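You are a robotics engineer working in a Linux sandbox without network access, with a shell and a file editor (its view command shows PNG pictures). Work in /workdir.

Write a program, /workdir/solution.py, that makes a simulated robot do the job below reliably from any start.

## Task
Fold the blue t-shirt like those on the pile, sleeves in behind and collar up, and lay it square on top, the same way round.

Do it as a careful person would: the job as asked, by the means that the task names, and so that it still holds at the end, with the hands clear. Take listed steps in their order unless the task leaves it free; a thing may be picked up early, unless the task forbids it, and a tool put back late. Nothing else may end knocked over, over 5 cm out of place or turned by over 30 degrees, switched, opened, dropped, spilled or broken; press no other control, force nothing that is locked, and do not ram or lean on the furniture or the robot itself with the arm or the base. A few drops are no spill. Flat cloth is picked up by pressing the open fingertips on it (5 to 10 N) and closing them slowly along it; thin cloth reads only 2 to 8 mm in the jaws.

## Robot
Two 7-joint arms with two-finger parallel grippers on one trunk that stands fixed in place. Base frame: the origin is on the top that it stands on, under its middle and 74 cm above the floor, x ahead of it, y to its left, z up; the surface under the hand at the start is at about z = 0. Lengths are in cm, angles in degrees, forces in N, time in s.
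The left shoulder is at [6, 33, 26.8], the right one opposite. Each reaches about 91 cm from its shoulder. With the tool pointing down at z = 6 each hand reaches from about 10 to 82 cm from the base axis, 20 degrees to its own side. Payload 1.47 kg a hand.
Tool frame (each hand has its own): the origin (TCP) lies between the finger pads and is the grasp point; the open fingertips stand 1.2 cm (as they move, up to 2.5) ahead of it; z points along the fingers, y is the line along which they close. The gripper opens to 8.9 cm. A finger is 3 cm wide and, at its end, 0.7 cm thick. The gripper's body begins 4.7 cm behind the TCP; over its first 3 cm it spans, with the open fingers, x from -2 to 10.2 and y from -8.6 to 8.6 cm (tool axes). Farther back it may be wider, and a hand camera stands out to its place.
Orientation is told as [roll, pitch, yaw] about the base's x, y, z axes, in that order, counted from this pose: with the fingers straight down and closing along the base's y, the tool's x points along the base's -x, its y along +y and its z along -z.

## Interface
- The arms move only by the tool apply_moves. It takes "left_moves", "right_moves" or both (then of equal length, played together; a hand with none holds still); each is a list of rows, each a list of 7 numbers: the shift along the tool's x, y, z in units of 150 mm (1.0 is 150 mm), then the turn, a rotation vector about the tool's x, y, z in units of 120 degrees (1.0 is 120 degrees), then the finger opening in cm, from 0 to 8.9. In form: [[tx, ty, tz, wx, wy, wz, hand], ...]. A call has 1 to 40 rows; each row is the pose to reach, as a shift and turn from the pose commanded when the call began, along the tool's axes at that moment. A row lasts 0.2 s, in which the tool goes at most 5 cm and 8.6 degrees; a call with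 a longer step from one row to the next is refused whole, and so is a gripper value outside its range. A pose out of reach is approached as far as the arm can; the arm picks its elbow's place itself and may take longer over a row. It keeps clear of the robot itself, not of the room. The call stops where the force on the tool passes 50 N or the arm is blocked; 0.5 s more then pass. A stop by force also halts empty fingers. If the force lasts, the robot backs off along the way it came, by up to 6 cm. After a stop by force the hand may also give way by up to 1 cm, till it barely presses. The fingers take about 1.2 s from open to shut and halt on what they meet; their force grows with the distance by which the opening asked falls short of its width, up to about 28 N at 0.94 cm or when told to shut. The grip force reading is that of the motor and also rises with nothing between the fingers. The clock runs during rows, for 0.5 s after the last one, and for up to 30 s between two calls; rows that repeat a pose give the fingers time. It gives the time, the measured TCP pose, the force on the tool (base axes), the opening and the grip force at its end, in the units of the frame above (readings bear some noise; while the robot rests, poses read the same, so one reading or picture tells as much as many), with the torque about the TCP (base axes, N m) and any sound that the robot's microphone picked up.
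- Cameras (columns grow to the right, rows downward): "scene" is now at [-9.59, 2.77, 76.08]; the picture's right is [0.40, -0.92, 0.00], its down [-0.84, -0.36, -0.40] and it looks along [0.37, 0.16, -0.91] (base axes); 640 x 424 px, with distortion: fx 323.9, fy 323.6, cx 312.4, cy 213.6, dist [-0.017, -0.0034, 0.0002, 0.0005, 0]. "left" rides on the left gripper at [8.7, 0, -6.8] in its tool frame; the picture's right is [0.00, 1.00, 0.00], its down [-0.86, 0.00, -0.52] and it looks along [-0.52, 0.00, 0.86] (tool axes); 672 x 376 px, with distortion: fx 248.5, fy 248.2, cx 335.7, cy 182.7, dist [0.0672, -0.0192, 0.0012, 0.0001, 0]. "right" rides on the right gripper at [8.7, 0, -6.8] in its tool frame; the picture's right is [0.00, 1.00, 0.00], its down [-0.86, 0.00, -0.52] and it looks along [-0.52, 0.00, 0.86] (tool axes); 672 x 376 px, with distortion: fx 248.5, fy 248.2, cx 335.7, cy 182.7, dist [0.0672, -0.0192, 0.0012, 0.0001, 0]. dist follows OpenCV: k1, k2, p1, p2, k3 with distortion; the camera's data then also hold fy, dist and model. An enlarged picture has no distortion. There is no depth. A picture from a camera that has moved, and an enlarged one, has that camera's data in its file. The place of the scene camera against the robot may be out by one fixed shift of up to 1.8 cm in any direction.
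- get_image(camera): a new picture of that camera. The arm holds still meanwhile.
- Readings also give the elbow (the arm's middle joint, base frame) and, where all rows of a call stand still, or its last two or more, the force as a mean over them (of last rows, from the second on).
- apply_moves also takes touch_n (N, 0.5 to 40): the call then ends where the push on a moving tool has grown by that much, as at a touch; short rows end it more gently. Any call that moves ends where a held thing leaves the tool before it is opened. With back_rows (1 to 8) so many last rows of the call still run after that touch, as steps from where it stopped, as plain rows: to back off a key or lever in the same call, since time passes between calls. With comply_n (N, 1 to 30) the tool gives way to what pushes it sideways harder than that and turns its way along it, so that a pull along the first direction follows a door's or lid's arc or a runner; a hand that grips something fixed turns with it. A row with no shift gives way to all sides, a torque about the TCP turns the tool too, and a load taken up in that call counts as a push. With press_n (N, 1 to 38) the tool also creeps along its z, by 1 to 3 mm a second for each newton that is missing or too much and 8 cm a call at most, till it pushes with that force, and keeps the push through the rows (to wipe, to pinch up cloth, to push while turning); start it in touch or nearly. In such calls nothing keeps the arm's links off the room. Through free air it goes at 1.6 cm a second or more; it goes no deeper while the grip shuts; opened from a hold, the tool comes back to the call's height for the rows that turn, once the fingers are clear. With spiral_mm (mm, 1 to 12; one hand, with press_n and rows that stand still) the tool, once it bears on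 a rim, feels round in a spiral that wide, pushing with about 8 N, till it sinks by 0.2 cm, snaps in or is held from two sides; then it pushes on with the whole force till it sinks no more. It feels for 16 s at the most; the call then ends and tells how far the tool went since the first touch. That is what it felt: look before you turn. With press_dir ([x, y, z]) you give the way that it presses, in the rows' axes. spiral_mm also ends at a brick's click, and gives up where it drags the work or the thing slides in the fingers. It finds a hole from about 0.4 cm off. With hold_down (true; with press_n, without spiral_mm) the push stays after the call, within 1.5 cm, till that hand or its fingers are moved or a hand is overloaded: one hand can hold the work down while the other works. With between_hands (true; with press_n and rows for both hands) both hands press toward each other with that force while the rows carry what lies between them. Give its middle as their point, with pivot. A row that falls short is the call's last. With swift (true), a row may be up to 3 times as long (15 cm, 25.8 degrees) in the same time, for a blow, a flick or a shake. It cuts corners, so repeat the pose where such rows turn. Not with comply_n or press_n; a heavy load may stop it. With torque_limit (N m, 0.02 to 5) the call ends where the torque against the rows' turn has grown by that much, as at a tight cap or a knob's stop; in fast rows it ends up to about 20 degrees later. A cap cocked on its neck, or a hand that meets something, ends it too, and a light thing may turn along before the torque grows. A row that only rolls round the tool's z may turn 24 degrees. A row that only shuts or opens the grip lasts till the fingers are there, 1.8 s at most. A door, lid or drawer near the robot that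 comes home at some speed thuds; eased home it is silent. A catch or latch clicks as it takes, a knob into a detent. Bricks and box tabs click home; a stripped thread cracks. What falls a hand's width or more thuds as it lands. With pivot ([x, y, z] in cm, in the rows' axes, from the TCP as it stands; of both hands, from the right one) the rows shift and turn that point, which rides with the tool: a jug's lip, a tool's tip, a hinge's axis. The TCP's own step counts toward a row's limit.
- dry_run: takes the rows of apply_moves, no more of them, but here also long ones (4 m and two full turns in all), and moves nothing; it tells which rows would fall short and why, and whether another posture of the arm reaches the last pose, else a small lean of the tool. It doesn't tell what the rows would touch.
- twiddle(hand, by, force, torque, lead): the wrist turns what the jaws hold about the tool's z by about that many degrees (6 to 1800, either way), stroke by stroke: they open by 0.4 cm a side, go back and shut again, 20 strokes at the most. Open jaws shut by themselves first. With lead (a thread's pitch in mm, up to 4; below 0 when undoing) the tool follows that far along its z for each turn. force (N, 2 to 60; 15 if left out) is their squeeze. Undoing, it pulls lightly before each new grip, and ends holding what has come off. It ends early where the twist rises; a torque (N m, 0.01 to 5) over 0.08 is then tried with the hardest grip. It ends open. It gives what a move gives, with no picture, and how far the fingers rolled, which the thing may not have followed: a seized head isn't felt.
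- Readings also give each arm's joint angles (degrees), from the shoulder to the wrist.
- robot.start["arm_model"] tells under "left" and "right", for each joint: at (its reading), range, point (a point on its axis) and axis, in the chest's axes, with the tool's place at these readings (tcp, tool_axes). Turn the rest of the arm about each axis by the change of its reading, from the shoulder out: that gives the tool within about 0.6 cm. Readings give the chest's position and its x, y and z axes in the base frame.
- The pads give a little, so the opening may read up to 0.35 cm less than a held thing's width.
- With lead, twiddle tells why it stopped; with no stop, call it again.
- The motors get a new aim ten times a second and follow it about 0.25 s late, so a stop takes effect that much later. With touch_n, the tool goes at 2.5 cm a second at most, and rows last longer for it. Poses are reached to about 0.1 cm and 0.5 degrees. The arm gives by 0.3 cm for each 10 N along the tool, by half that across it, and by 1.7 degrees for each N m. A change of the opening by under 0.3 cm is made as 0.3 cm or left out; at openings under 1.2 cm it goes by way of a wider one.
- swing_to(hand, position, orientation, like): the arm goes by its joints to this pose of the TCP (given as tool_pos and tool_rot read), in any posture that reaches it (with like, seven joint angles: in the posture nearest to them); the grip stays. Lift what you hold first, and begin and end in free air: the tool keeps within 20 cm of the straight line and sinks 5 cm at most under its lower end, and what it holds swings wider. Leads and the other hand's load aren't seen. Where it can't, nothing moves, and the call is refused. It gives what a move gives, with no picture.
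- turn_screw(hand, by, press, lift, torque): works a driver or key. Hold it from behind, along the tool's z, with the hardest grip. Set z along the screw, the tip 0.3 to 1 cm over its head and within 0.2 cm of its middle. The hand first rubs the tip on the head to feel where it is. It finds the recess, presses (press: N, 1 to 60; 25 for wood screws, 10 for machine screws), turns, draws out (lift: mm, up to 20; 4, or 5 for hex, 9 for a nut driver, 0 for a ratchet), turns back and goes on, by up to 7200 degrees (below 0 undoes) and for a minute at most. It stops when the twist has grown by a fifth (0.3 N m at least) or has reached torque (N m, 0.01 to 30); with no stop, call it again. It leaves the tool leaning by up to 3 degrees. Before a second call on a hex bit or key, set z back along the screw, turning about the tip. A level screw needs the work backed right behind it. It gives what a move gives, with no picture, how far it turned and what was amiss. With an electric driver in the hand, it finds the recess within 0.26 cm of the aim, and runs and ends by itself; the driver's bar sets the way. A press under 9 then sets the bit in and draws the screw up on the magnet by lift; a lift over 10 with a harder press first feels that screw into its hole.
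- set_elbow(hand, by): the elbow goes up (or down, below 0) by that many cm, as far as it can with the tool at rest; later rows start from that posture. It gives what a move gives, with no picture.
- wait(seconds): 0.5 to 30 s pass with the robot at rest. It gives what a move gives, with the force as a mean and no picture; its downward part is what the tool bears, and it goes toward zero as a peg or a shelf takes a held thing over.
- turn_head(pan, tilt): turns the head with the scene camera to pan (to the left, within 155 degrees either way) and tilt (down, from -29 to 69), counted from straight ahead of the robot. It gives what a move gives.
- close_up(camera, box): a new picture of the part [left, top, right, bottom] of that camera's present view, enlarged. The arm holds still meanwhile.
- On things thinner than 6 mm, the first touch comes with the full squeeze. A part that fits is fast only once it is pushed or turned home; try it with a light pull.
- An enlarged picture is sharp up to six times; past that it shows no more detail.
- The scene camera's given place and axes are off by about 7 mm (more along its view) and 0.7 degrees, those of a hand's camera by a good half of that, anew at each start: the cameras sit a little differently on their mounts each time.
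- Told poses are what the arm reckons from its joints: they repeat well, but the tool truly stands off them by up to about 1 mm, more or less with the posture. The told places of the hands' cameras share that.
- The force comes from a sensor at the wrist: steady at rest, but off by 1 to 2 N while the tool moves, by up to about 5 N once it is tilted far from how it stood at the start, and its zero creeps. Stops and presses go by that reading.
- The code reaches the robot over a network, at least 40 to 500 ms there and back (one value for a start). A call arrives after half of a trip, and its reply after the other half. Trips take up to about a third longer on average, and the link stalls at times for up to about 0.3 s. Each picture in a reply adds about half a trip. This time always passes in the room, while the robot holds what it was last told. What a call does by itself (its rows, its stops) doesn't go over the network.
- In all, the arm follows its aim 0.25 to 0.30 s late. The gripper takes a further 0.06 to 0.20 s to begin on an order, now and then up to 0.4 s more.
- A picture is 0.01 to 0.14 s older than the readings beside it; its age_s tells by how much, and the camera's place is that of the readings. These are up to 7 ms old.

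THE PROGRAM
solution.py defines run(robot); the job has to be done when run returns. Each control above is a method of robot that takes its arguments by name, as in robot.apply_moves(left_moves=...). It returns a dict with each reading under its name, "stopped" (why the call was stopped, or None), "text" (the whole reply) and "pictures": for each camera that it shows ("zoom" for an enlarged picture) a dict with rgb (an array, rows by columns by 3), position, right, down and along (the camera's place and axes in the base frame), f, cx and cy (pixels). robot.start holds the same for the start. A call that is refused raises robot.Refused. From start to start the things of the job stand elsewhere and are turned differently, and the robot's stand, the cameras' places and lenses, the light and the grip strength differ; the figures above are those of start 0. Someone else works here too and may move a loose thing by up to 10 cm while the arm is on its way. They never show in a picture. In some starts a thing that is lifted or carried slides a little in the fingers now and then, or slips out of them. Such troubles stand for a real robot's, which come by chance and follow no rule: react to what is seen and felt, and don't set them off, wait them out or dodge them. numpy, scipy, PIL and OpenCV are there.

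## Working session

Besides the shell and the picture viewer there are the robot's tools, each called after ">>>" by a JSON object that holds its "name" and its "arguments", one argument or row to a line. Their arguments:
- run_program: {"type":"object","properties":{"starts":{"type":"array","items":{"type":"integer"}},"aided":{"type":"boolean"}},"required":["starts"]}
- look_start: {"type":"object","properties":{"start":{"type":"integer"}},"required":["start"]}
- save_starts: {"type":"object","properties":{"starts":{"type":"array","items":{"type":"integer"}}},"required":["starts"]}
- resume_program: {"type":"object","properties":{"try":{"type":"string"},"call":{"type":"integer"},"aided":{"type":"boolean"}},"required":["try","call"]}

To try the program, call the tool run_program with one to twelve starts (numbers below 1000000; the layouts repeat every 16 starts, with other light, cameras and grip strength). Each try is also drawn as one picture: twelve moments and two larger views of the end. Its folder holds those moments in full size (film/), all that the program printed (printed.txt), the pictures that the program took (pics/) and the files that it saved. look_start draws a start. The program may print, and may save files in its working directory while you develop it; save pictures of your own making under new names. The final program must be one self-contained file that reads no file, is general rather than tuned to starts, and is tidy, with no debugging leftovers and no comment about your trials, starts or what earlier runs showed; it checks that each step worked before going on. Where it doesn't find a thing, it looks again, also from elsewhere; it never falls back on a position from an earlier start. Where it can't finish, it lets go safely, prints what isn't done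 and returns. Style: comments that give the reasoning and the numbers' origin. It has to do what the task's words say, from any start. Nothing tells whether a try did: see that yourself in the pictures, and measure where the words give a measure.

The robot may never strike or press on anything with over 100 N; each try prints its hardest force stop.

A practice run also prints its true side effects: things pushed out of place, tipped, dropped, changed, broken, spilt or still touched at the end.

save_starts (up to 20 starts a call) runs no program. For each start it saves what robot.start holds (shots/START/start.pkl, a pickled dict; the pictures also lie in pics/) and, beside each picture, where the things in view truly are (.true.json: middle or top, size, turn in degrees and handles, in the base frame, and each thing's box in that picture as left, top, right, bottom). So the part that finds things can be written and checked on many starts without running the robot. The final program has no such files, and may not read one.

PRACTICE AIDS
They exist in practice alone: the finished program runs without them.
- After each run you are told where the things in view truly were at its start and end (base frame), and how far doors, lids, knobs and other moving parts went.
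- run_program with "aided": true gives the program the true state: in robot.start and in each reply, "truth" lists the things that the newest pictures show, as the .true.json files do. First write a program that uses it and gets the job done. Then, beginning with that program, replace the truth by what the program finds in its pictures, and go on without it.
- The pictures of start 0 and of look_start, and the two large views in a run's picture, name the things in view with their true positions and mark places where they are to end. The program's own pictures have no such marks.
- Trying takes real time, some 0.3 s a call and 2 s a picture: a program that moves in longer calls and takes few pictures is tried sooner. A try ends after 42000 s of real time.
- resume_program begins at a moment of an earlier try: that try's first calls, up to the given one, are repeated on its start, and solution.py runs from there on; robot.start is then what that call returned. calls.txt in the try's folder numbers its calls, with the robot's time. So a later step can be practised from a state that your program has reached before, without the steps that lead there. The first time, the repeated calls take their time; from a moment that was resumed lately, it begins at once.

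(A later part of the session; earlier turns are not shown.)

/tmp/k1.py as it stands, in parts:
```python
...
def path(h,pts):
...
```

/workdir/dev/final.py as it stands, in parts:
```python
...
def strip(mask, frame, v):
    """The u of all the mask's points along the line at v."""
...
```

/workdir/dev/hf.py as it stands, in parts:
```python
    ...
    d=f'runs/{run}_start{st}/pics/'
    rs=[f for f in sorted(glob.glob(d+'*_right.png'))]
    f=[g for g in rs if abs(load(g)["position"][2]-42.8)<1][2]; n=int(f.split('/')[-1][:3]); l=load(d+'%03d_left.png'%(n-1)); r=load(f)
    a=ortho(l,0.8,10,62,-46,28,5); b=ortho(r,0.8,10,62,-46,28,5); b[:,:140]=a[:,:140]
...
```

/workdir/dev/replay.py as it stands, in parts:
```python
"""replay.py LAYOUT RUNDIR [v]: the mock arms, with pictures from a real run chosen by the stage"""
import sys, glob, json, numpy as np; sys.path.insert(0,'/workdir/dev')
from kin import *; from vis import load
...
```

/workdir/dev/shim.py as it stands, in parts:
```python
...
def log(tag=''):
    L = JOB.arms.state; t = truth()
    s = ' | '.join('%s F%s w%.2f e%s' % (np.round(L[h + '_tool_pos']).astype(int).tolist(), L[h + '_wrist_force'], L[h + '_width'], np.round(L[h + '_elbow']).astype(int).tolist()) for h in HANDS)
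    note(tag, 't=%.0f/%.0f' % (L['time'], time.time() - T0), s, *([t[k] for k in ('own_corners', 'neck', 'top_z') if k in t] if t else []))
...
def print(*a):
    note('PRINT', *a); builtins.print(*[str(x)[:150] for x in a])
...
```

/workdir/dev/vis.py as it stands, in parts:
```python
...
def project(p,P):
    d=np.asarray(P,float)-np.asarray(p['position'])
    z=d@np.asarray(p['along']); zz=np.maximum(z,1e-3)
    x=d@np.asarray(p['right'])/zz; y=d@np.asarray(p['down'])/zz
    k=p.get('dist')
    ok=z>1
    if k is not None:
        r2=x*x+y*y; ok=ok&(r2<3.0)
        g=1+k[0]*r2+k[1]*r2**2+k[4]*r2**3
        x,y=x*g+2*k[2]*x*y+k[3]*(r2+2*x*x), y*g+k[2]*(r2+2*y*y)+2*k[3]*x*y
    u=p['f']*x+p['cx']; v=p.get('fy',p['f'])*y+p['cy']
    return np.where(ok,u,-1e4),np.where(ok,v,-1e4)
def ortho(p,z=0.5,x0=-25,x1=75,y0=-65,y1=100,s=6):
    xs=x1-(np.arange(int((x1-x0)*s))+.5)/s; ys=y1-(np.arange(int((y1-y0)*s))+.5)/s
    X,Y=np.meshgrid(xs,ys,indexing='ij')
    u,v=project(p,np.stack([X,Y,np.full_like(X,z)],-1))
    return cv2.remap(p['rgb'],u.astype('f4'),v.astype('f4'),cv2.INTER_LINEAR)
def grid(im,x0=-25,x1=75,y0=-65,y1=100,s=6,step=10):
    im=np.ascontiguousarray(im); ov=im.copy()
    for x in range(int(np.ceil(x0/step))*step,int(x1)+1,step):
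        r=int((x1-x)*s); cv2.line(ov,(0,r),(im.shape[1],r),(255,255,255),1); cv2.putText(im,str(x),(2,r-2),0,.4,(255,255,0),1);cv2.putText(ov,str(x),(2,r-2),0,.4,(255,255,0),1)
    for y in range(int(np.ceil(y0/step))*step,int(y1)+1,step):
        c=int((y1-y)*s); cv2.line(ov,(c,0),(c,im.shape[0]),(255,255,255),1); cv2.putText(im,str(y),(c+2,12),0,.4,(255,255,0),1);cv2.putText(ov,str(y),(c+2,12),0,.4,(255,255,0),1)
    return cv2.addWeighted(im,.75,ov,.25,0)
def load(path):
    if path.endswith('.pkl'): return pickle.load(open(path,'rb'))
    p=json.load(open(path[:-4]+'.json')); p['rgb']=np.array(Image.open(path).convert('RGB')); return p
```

```bash
cd /workdir; rm -f /tmp/m.png; python3 dev/em.py 024; for s in 60 61 62 63 64 65 66 67 68 69 70 71; do echo -n "$s: "; grep -E "^(variant|PRINT)" runs/024_start$s/log.txt | cut -c1-70 | tr '\n' ' '; grep "strip is_ready" runs/024_start$s/log.txt | tail -3 | awk '{printf "%s ", $NF}'; grep "^laid" runs/024_start$s/log.txt | awk '{printf "%s:%s ", substr($1,6), $NF}'; echo; done
```

```text
      left n/m/f | right n/m/f | far l/m/r | neck l/r
bare [ 13.9  13.7  13.8 -13.7 -13.3 -12.9  17.6  17.8  17.5 -17.4 -17.2]
60 [ 13.9  13.4  12.8 -14.2 -13.7 -13.5  18.3  17.8  17.6 -17.5 -16.5] cam [-0.6 -0.1] aim [ 0.5 -0.2  0.7]
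61 [ 14.1  14.5  14.8 -14.4 -14.1 -14.4  19.9  18.9  18.5 -18.1 -17.2] cam [-0.1 -0.2] aim [0.3 0.1 0.2]
62 [ 14.5  14.5  13.6 -14.8 -13.8 -13.3  18.5  17.4  17.7 -17.4 -16.9] cam [0.0 0.4] aim [0.2 0.2 0.5]
63 [ 14.3  14.3  13.3 -14.1 -13.8 -13.8  18.2  17.6  17.7 -18.6 -18.1] cam [ 0.2 -0.7] aim [ 0.3 -0.1  0.9]
64 [ 14.3  14.6  13.6 -14.3 -13.7 -13.5  18.6  17.8  18.2 -18.6 -18.1] cam [ 0.3 -0.3] aim [ 0.5 -0.0  0.7]
65 [ 13.7  13.8  13.1 -14.2 -13.8 -13.4  18.5  17.5  17.7 -17.7 -17.2] cam [-0.1  0.3] aim [0.4 0.2 0.8]
66 [ 14.5  15.1  14.3 -14.3 -13.8 -13.5  19.5  18.2  17.9 -18.7 -18.4] cam [ 0.2 -0.9] aim [0.6 0.3 0.3]
67 [ 14.2  13.5  13.1 -13.8 -13.5 -13.5  20.1  18.2  17.7 -16.4 -15.9] cam [-0.3  0.1] aim [0.4 0.0 1.5]
68 [ 14.4  14.7  14.2 -14.1 -13.6 -13.5  18.3  17.6  18.1 -18.3 -18.3] cam [0.2 0.2] aim [0.4 0.3 0.8]
70 [ 13.3  13.1  12.8 -13.5 -13.7 -14.3  19.4  18.2  17.7 -16.4 -16.2] cam [0.0 0.6] aim [0.3 0.1 0.6]
71 [ 14.7  14.9  14.5 -13.7 -13.6 -13.9  17.3  17.2  17.4 -18.2 -17.3] cam [ 0.0 -0.3] aim [0.7 0.2 0.7]
mean [ 14.2  14.2  13.6 -14.1 -13.8 -13.7  18.8  17.9  17.8 -17.8 -17.3] 
sd   [0.4 0.6 0.7 0.3 0.1 0.4 0.8 0.5 0.3 0.8 0.8]
60: variant {} 35.3 35.5 34.8 shake_out:5.2 fold_half:3.9 fold_sides:7.4 
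61: variant {} 35.9 36.6 35.7 shake_out:6.0 fold_half:4.6 fold_sides:9.1 
62: variant {'FAR_INSET': 4.2} 34.3 34.7 34.0 shake_out:6.6 fold_half:3.7 fold_sides:8.3 
63: variant {'FAR_INSET': 4.2} 36.7 37.0 35.8 shake_out:6.3 fold_half:3.0 fold_sides:8.5 
64: variant {'FAR_INSET': 4.2, 'SKEW': 2.3} 35.9 36.3 35.6 shake_out:5.7 fold_half:3.3 fold_sides:8.5 
65: variant {'FAR_INSET': 4.2, 'SKEW': 2.3} 34.4 34.9 34.2 shake_out:6.1 fold_half:3.7 fold_sides:7.8 
66: variant {'SKEW': 2.3} 36.0 36.2 35.3 shake_out:6.2 fold_half:3.4 fold_sides:9.2 
67: variant {'FAR_INSET': 4.2, 'SLANT': 5.0} 34.0 35.1 34.9 shake_out:5.7 fold_half:3.3 fold_sides:7.9 
68: variant {'FAR_INSET': 5.5, 'SKEW': 2.3} 35.8 36.5 36.2 shake_out:6.1 fold_half:3.7 fold_sides:7.6 
69: variant {'RELAY': 1} PRINT Not done: ['the shirt is not folded and not on the pile'] 31.9 33.3 33.0 shake_out:5.7 fold_half:3.8 lay_again:4.8 lay_again:4.9 lay_again:5.3 lay_again:5.4 lay_again:5.0 lay_again:5.5 lay_again:6.2 lay_again:6.4 
70: variant {'RELAY': 1, 'FAR_INSET': 4.2} 34.7 35.6 35.5 shake_out:5.8 fold_half:3.7 lay_again:3.7 fold_sides:9.5 
71: variant {'RELAY': 1, 'FAR_INSET': 4.2} 34.7 34.2 33.7 shake_out:5.9 fold_half:3.1 lay_again:3.7 fold_sides:8.7 
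```

View /tmp/m.png

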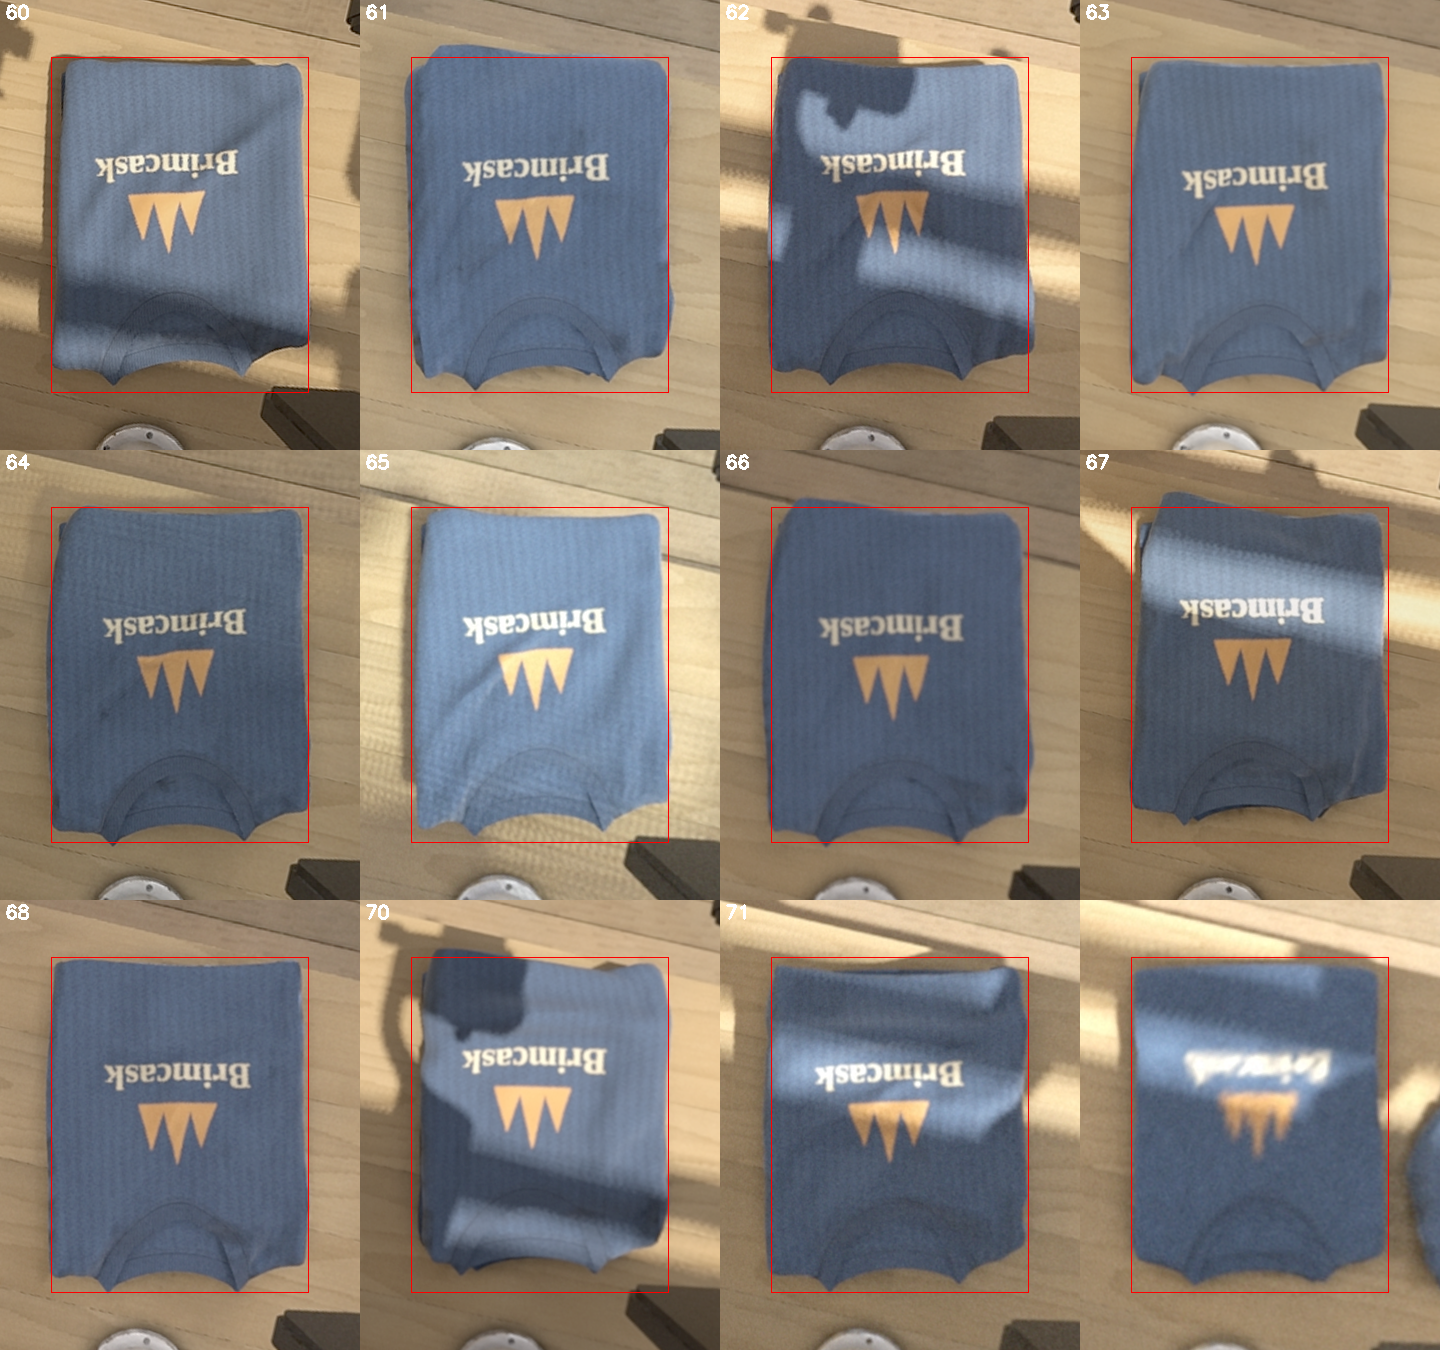

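```bash
cd /workdir; cat > dev/hs.py <<'EOF'
"""hs.py DIR:i,j,k ... : orthos of the i-th surveys"""
import sys,glob; sys.path.insert(0,'/workdir/dev')
from vis import *
ims=[]
for a in sys.argv[1:]:
    d,idx=a.split(':'); st=d; d=f'runs/{d}/pics/'
    rs=[g for g in sorted(glob.glob(d+'*_right.png')) if abs(load(g)["position"][2]-42.8)<1 and '/000_' not in g]
    for i in map(int,idx.split(',')):
        if i>=len(rs): continue
        f=rs[i]; n=int(f.split('/')[-1][:3]); l=load(d+'%03d_left.png'%(n-1)); r=load(f)
        a=ortho(l,0.8,10,62,-46,28,5); b=ortho(r,0.8,10,62,-46,28,5); b[:,:140]=a[:,:140]
        im=grid((255*(b/255.)**0.7).astype('u1'),10,62,-46,28,5); cv2.putText(im,st[-2:]+':%d'%i,(30,30),0,.6,(255,255,255),2); ims.append(im)
while len(ims)%4: ims.append(ims[0]*0)
Image.fromarray(np.vstack([np.hstack(ims[i:i+4]) for i in range(0,len(ims),4)])).save('/tmp/m.png')
EOF
rm -f /tmp/m.png; python3 dev/hs.py 024_start69:2,3,4,5 024_start70:2,3 024_start71:2,3 025_start54:0,1,2,3,4,5,6,7; for d in 024_start69 025_start54 024_start70 024_start71; do echo == $d; grep -E "^(fit find|ready|PRINT|strip is_ready)" runs/$d/log.txt | head -24 | sed 's/strip is_ready_for_sides.*\] / /' | cut -c1-70 | tr '\n' ' ' | sed 's/fit find_collar/\n/g'; echo; done
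```

```text
== 024_start69

 [29.15 -0.29  1.05] 0.2 
 [16.18 -8.8  -0.07] 0.21  -14.3 3.1 34.3  0 2.3 36.1  14.3 2.8 35.3 ready True [34.45 -8.31 -1.71] [36.16 54.38] 
 [20.87 -6.98  0.84] 0.39  -14.3 3.4 32.4  0 1.1 33.9  14.3 3.3 33.6 ready False [37.91 -8.52 -1.17] [33.86 49.66] 
 [21.92 -9.28  0.55] 0.43  -14.3 2.7 31.9  0 1.8 33.3  14.3 3.2 33.0 ready False [39.12 -8.75  0.  ] [33.   51.75] 
 [22.84 -9.48  4.38] 0.46 ready False [38.84 -8.67 -3.01] [32.51 52.16] 
 [ 20.61   0.1  -13.57] 0.55 ready False [37.07 -7.96 -1.27] [34.94 51.73] 
 [ 21.37   0.5  -10.16] 0.67 ready False [37.42 -7.48 -0.84] [34.97 51.14] 
 [ 22.32   4.03 -17.98] 0.74 ready False [37.62 -8.12  0.  ] [35. 51.] 
== 025_start54

 [ 18.96 -13.28   5.03] 0.75 ready False [ 35.5  -11.12   0.  ] [33.25 51.  ] 
 [ 22.49 -10.1    5.77] 0.33  -14.3 3.2 31.1  0 2.4 32.5  14.3 2.6 33.2 ready False [38.88 -9.12  0.  ] [32.5 51. ] 
 [21.5  -8.8   4.26] 0.29  -14.3 3.0 31.8  0 2.3 33.2  14.3 2.8 34.0 ready False [37.88 -8.62  0.  ] [34.  51.5] 
 [23.08 -7.79  2.21] 0.47 ready False [38.97 -9.34  0.42] [32.06 52.53] 
 [23.52 -8.16  1.85] 0.48 ready False [39.62 -9.5   0.  ] [32.   53.25] 
 [22.85 -4.41  3.59] 0.88 ready False [38.88 -8.12  0.  ] [32. 53.] 
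 [24.41 -9.16 -1.16] 0.63 ready False [39.7  -8.93 -0.76] [30.9 52. ] 
 [22.83 -7.78  3.19] 0.49 ready False [38.93 -8.97  1.88] [31.5  51.64] 
 [24.37 -8.2  -2.86] 0.64 ready False [39.46 -9.19  0.81] [31.35 52.27] 
== 024_start70

 [29.37  1.17 -0.78] 0.27 
 [ 18.25 -10.19  -0.37] 0.11  -14.3 3.1 37.3  0 2.2 37.3  14.3 3.2 36.2 ready True [37.12 -9.25  0.  ] [37.5  54.75] 
 [ 19.4  -10.12   0.6 ] 0.14  -14.3 3.5 35.0  0 2.1 35.6  14.3 3.2 35.5 ready True [37.45 -8.14 -0.94] [35.83 54.62] 
 [ 19.4  -10.09   0.48] 0.14  -14.3 3.5 34.7  0 2.1 35.6  14.3 3.0 35.5 ready True [37.44 -8.14 -0.94] [35.83 54.62] 
== 024_start71

 [28.93  0.75 -0.54] 0.12 
 [17.66 -8.31 -1.85] 0.12  -14.3 3.0 36.8  0 2.1 36.4  14.3 3.1 35.7 ready True [35.75 -9.    0.  ] [36.75 54.25] 
 [20.07 -9.32 -0.86] 0.19  -14.3 3.4 34.7  0 2.2 34.2  14.3 3.5 33.7 ready True [37.17 -9.26  0.44] [34.7  51.79] 
 [20.08 -9.33 -1.03] 0.2  -14.3 3.4 34.7  0 2.2 34.2  14.3 3.4 33.7 ready True [37.17 -9.14  0.42] [34.69 52.03] 
```

View /tmp/m.png

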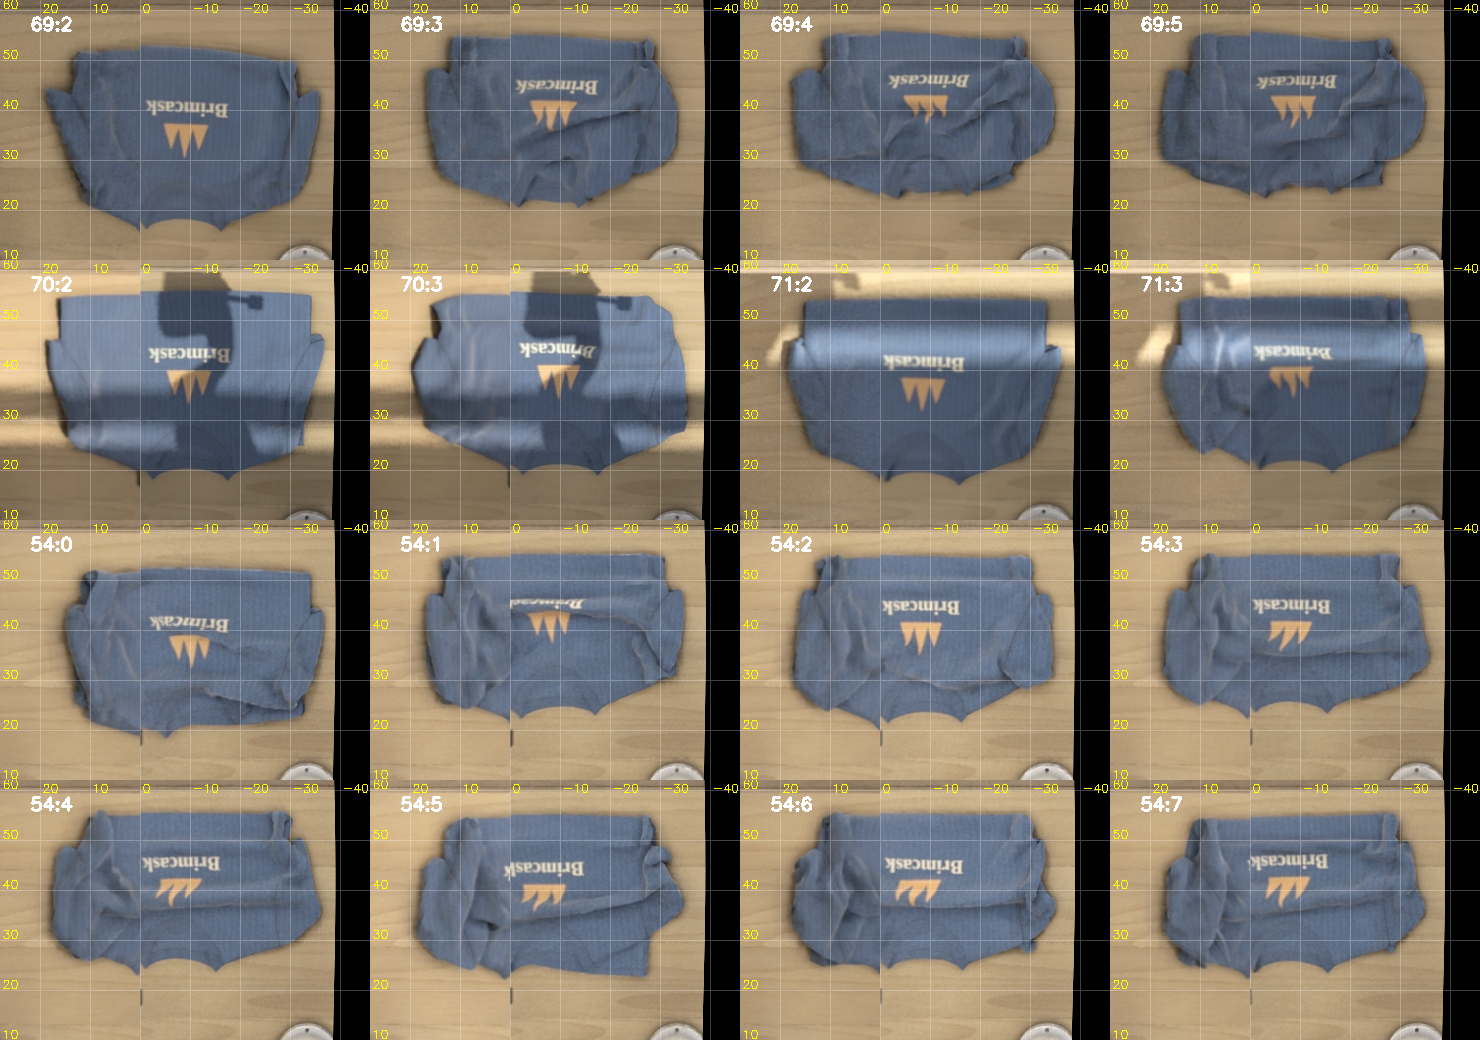

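```bash
cd /workdir && cat > dev/hl.py <<'EOF'
import re,glob,sys,ast,numpy as np
np.set_printoptions(precision=1,suppress=True,linewidth=200,floatmode='fixed')
rows=[]
for r in sys.argv[1:]:
  for d in sorted(glob.glob(f'runs/{r}_start*')):
    L=open(d+'/log.txt').read().split('\n')
    try:
        g=[l for l in L if l.startswith('grip:fold_half')][:3]; la=[l for l in L if l.startswith('laid:fold_half')][0]
        T=lambda l:(np.array(ast.literal_eval(l[l.index('[['):l.index(']]')+2])), np.array(ast.literal_eval(l[l.index(']]')+2:l.rindex(']')+1].strip())))
        (h0,n0),(h1,n1),(h2,n2),(h3,n3)=map(T,g+[la])
        s=[l for l in L if l.startswith('strip fold_half')][0]; he=float(re.findall(r'-?[\d.]+',s)[0]); hem=float(s.split()[-2])
        c=[float(x) for x in re.findall(r'-?[\d.]+',[l for l in L if l.startswith('fit find_collar')][1])]
        c0=[float(x) for x in re.findall(r'-?[\d.]+',[l for l in L if l.startswith('fit find_collar')][0])]
        n00=T([l for l in L if l.startswith('laid:shake')][0])[1]
        Ls=[float(l.split()[-1]) for l in L if l.startswith('strip is_')][:3]
        if len(Ls)<3: continue
        print(d[-2:],'hang hem z',h0[:2,2],'neck z %.1f'%n0[2],'| out hem',h1[:2,0],'head %.1f (err %4.1f)'%(hem,he),'| drag',h1[:2,0]-h3[:2,0],'| neck %.1f cam %.1f  cam0 %4.1f'%(n3[0]-2.2,c[0],c0[0]-n00[0]+2.2),'L',np.array(Ls),'corner u',h3[:2,0]-n3[0]+2.2)
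        rows.append([np.mean(Ls),hem-c[0],(h1[:2,0]-h3[:2,0]).mean(),(h3[:2,0]-n3[0]+2.2).mean(),he,h1[:2,0].mean()-hem,h0[:2,2].mean(),n0[2]])
    except Exception as e: print(d,e)
R=np.array(rows); print('L, hem-neck, drag, corner u, head err, corner-hem, hang z, neck z\n',R.mean(0),R.std(0)); print(np.round(np.corrcoef(R.T)[0],2).tolist())
EOF
python3 dev/hl.py 023 024
```

```text
48 hang hem z [10.1  8.8] neck z 61.6 | out hem [26.2 28.9] head 25.4 (err  2.6) | drag [0.8 2.0] | neck 17.8 cam 18.7  cam0  0.9 L [37.2 37.6 35.7] corner u [7.6 9.1]
49 hang hem z [9.4 8.3] neck z 64.6 | out hem [30.3 29.0] head 24.0 (err  1.0) | drag [1.6 1.6] | neck 16.9 cam 17.3  cam0  0.1 L [35.1 35.7 35.3] corner u [11.8 10.5]
50 hang hem z [ 9.8 10.9] neck z 61.3 | out hem [30.9 30.9] head 26.8 (err  0.4) | drag [0.0 0.7] | neck 19.3 cam 19.9  cam0  1.1 L [35.7 36.6 36.4] corner u [11.6 10.9]
51 hang hem z [ 7.5 10.0] neck z 62.4 | out hem [28.2 31.0] head 24.6 (err  1.4) | drag [1.6 0.5] | neck 17.3 cam 17.6  cam0  0.5 L [35.7 35.7 34.9] corner u [ 9.3 13.2]
52 hang hem z [8.6 9.5] neck z 61.0 | out hem [24.4 29.2] head 24.3 (err  0.7) | drag [0.8 0.0] | neck 16.7 cam 17.7  cam0  0.9 L [36.0 36.0 36.0] corner u [ 6.9 12.5]
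53 hang hem z [9.9 9.2] neck z 61.4 | out hem [29.5 28.5] head 26.1 (err -0.9) | drag [1.4 0.1] | neck 18.3 cam 19.6  cam0  1.1 L [35.1 35.9 35.0] corner u [ 9.8 10.1]
55 hang hem z [ 8.7 10.1] neck z 61.8 | out hem [26.4 29.3] head 25.5 (err  0.8) | drag [1.2 0.2] | neck 18.0 cam 18.8  cam0  0.9 L [35.6 36.2 36.6] corner u [ 7.2 11.1]
56 hang hem z [9.9 9.8] neck z 60.9 | out hem [28.1 28.3] head 25.6 (err  0.4) | drag [0.4 0.3] | neck 18.0 cam 19.4  cam0  0.9 L [35.4 35.9 35.3] corner u [ 9.7 10.0]
57 hang hem z [ 9.3 10.0] neck z 62.6 | out hem [28.6 29.9] head 25.3 (err -0.3) | drag [1.0 0.2] | neck 18.4 cam 18.6  cam0  0.6 L [37.4 37.2 36.3] corner u [ 9.2 11.3]
58 hang hem z [10.2  8.9] neck z 61.1 | out hem [28.9 30.1] head 25.9 (err  2.3) | drag [0.3 1.1] | neck 18.8 cam 19.6  cam0  0.7 L [36.0 35.9 34.9] corner u [ 9.8 10.2]
59 hang hem z [10.8  8.0] neck z 62.4 | out hem [30.3 27.0] head 24.4 (err -0.9) | drag [0.6 1.6] | neck 17.5 cam 18.3  cam0  0.5 L [34.4 34.7 33.6] corner u [12.2  7.9]
60 hang hem z [ 9.2 10.1] neck z 61.2 | out hem [28.1 29.9] head 25.5 (err -1.2) | drag [0.9 1.4] | neck 17.9 cam 18.4  cam0  0.6 L [35.3 35.6 34.8] corner u [ 9.3 10.6]
61 hang hem z [9.7 8.2] neck z 62.4 | out hem [28.8 27.4] head 23.3 (err  2.9) | drag [1.2 0.7] | neck 16.3 cam 16.3  cam0  0.3 L [35.8 36.5 35.7] corner u [11.3 10.4]
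62 hang hem z [9.6 7.8] neck z 62.7 | out hem [30.5 27.7] head 24.5 (err  0.8) | drag [1.7 1.5] | neck 17.3 cam 17.6  cam0  0.3 L [34.3 34.7 34.1] corner u [11.5  8.9]
63 hang hem z [10.0  9.6] neck z 62.2 | out hem [28.5 30.1] head 24.8 (err -0.1) | drag [0.7 0.5] | neck 16.5 cam 17.5  cam0  1.0 L [36.7 37.0 35.8] corner u [11.3 13.1]
64 hang hem z [9.8 9.0] neck z 61.2 | out hem [30.5 30.4] head 25.7 (err -0.2) | drag [0.6 1.0] | neck 17.3 cam 18.5  cam0  0.9 L [36.0 36.2 35.4] corner u [12.6 12.1]
65 hang hem z [7.2 8.0] neck z 63.5 | out hem [26.2 29.5] head 23.8 (err  1.0) | drag [0.4 1.2] | neck 15.7 cam 16.8  cam0  0.8 L [34.4 34.9 34.3] corner u [10.1 12.6]
66 hang hem z [10.4  9.9] neck z 63.6 | out hem [31.6 28.1] head 25.1 (err -2.1) | drag [0.8 0.4] | neck 17.3 cam 18.3  cam0  1.0 L [36.0 36.2 35.3] corner u [13.5 10.4]
67 hang hem z [6.3 8.3] neck z 64.8 | out hem [24.8 27.6] head 22.3 (err  0.7) | drag [2.1 1.1] | neck 14.8 cam 15.7  cam0  0.6 L [34.0 35.1 34.9] corner u [ 7.9 11.7]
68 hang hem z [10.4  8.8] neck z 61.9 | out hem [29.5 28.9] head 25.0 (err -0.8) | drag [1.0 0.8] | neck 17.0 cam 18.0  cam0  0.7 L [35.8 36.5 36.2] corner u [11.5 11.1]
69 hang hem z [8.3 8.6] neck z 60.7 | out hem [27.4 29.7] head 22.9 (err -0.4) | drag [0.7 1.1] | neck 15.4 cam 16.2  cam0  0.3 L [34.3 36.1 35.3] corner u [11.3 13.2]
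70 hang hem z [10.2  9.6] neck z 61.6 | out hem [26.8 28.6] head 26.0 (err  0.5) | drag [1.3 0.2] | neck 18.1 cam 18.2  cam0  0.3 L [37.3 37.3 36.2] corner u [ 7.4 10.3]
71 hang hem z [10.1  8.9] neck z 63.6 | out hem [29.4 28.5] head 24.7 (err -2.0) | drag [0.7 2.1] | neck 16.6 cam 17.7  cam0  0.7 L [36.8 36.4 35.7] corner u [12.1  9.8]
L, hem-neck, drag, corner u, head err, corner-hem, hang z, neck z
 [35.7  6.8  0.9 10.6  0.3  3.9  9.3 62.2] [0.8 0.4 0.4 1.1 1.3 1.1 0.7 1.1]
[1.0, 0.42, -0.38, -0.13, 0.06, -0.36, 0.6, -0.27]
```

```bash
cd /workdir && cat >> dev/hl.py <<'EOF'
EOF
python3 dev/hl.py 023 024 | python3 -c "
import sys,re,numpy as np
R=[]
for l in sys.stdin:
    if 'hang hem' not in l: continue
    v=[float(x) for x in re.findall(r'-?\d+\.?\d*',l.replace('cam0','cam'))]
    s=int(v[0]); hem=v[6]; neck=v[11]; L=v[13:16]; hu=6.2 if s<60 else 6.8
    end=np.clip(hem-hu,16,20.5)+7.5
    R.append([s,28.8-end,2*np.mean(L[:2])-(hem-neck),np.mean(v[1:3]),v[3],v[7],neck-(end-7.5),np.mean(v[8:10])])
R=np.array(R); R=R[R[:,1].argsort()]
np.set_printoptions(precision=1,suppress=True); print('s slack total hemz neckz headerr neckerr drag'); print(R); print(np.round(np.corrcoef(R.T)[2],2))
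"; grep -n "mid2\|top2\|out2\|def half\|def fold_half" dev/x10.py dev/steps.py | head -20; for f in runs/022_start*/log.txt; do grep -E "^(hem|grips|variant)" $f | cut -c1-45 | tr '\n' ' '; echo; done
```

```text
s slack total hemz neckz headerr neckerr drag
[[50.   0.8 65.4 10.4 61.3  0.4 -0.6  0.3]
 [53.   1.4 64.5  9.6 61.4 -0.9 -0.3  0.8]
 [58.   1.6 65.6  9.6 61.1  2.3 -0.1  0.7]
 [56.   1.9 65.1  9.9 60.9  0.4 -0.   0.3]
 [55.   2.  65.1  9.4 61.8  0.8 -0.5  0.7]
 [48.   2.1 68.1  9.4 61.6  2.6 -0.5  1.4]
 [70.   2.1 66.8  9.9 61.6  0.5 -1.   0.8]
 [57.   2.2 67.9  9.7 62.6 -0.3 -0.5  0.6]
 [64.   2.4 65.   9.4 61.2 -0.2 -0.4  0.8]
 [60.   2.6 63.8  9.6 61.2 -1.2 -0.3  1.1]
 [51.   2.9 64.4  8.8 62.4  1.4 -0.8  1.1]
 [66.   3.  65.4 10.2 63.6 -2.1  0.   0.6]
 [59.   3.1 63.   9.4 62.4 -0.9  0.1  1.1]
 [68.   3.1 65.3  9.6 61.9 -0.8 -0.2  0.9]
 [52.   3.2 65.4  9.1 61.   0.7 -0.4  0.4]
 [63.   3.3 66.4  9.8 62.2 -0.1 -0.5  0.6]
 [71.   3.4 66.2  9.5 63.6 -2.  -0.2  1.4]
 [49.   3.5 64.1  8.9 64.6  1.  -0.5  1.6]
 [62.   3.6 62.1  8.7 62.7  0.8 -0.1  1.6]
 [65.   4.3 62.3  7.6 63.5  1.  -0.2  0.8]
 [61.   4.8 65.3  8.9 62.4  2.9 -0.2  0.9]
 [69.   5.2 63.7  8.4 60.7 -0.4  0.1  0.9]
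 [67.   5.3 62.5  7.3 64.8  0.7 -0.3  1.6]]
[-0.2 -0.5  1.   0.7 -0.3  0.1 -0.4 -0.4]
dev/x10.py:10:            12: {'top2': 19.5, 'taut3': 1.0},
dev/steps.py:158:    def fold_half(self, collar):
dev/steps.py:171:        top, rev, lead, high = V.get('top2', 20.5), V.get('rev2', 30.0), V.get('lead2', 1.5), V.get('high2', 67.0)
variant {} hem [24.4 23.9 25.4] neck 18.4 grips [18.4 -9.  -1.2] L=36.0 t=121/1391 [42, 
variant {'open3': 6} hem [23.9 22.6 24.4] neck 17.9 grips [17.7 -8.7 -2.4] L=34.5 t=113/1387 [42, 
variant {'turn3': 18, 'slant3': 8, 'mid3': 0, hem [24.2 22.7 23. ] neck 18.2 grips [18.1 -8.9  0.2] L=34.2 t=108/1440 [42, 
variant {'in3': 2.2} hem [24.9 23.1 23.9] neck 18.9 grips [18.7 -9.8  0. ] L=34.8 t=98/1236 [42,  
variant {'open3': 6, 'less2': 0.3, 'in3': 2.2 hem [24.5 23.  24. ] neck 18.5 grips [18.4 -9.  -2.4] L=34.8 t=111/1314 [42, 
variant {'rev3': 29.5} hem [25.9 23.9 24.2] neck 19.9 grips [ 19.8 -10.4   0.8] L=35.0 t=112/1334 [ 
variant {'force3': 10} hem [26.  25.  25.2] neck 20.0 grips [19.3 -9.1 -0.1] L=36.0 t=89/1160 [42,  
variant {'in3': 4.5, 'taut3': 1.0} hem [24.8 24.  24.8] neck 18.8 grips [ 18.8 -10.4   0.9] L=33.2 t=116/1355 [ 
variant {'tilt3': 1} hem [25.3 23.6 24.3] neck 19.3 grips [ 19.1 -10.6   0.4] L=35.2 t=124/1393 [ 
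variant {'top2': 19.5, 'taut3': 1.0} hem [24.4 22.9 23.9] neck 18.4 grips [18.1 -9.7 -0.4] L=35.2 t=108/1386 [42, 
variant {'slant3': 4} hem [25.8 25.3 25.5] neck 19.8 grips [ 19.8 -10.   -0.6] L=34.5 t=102/1278 [ 
variant {'lean3': 20} hem [25.4 24.2 25.9] neck 19.4 grips [19. -9. -1.] L=35.0 t=100/1378 [42, 27 
```

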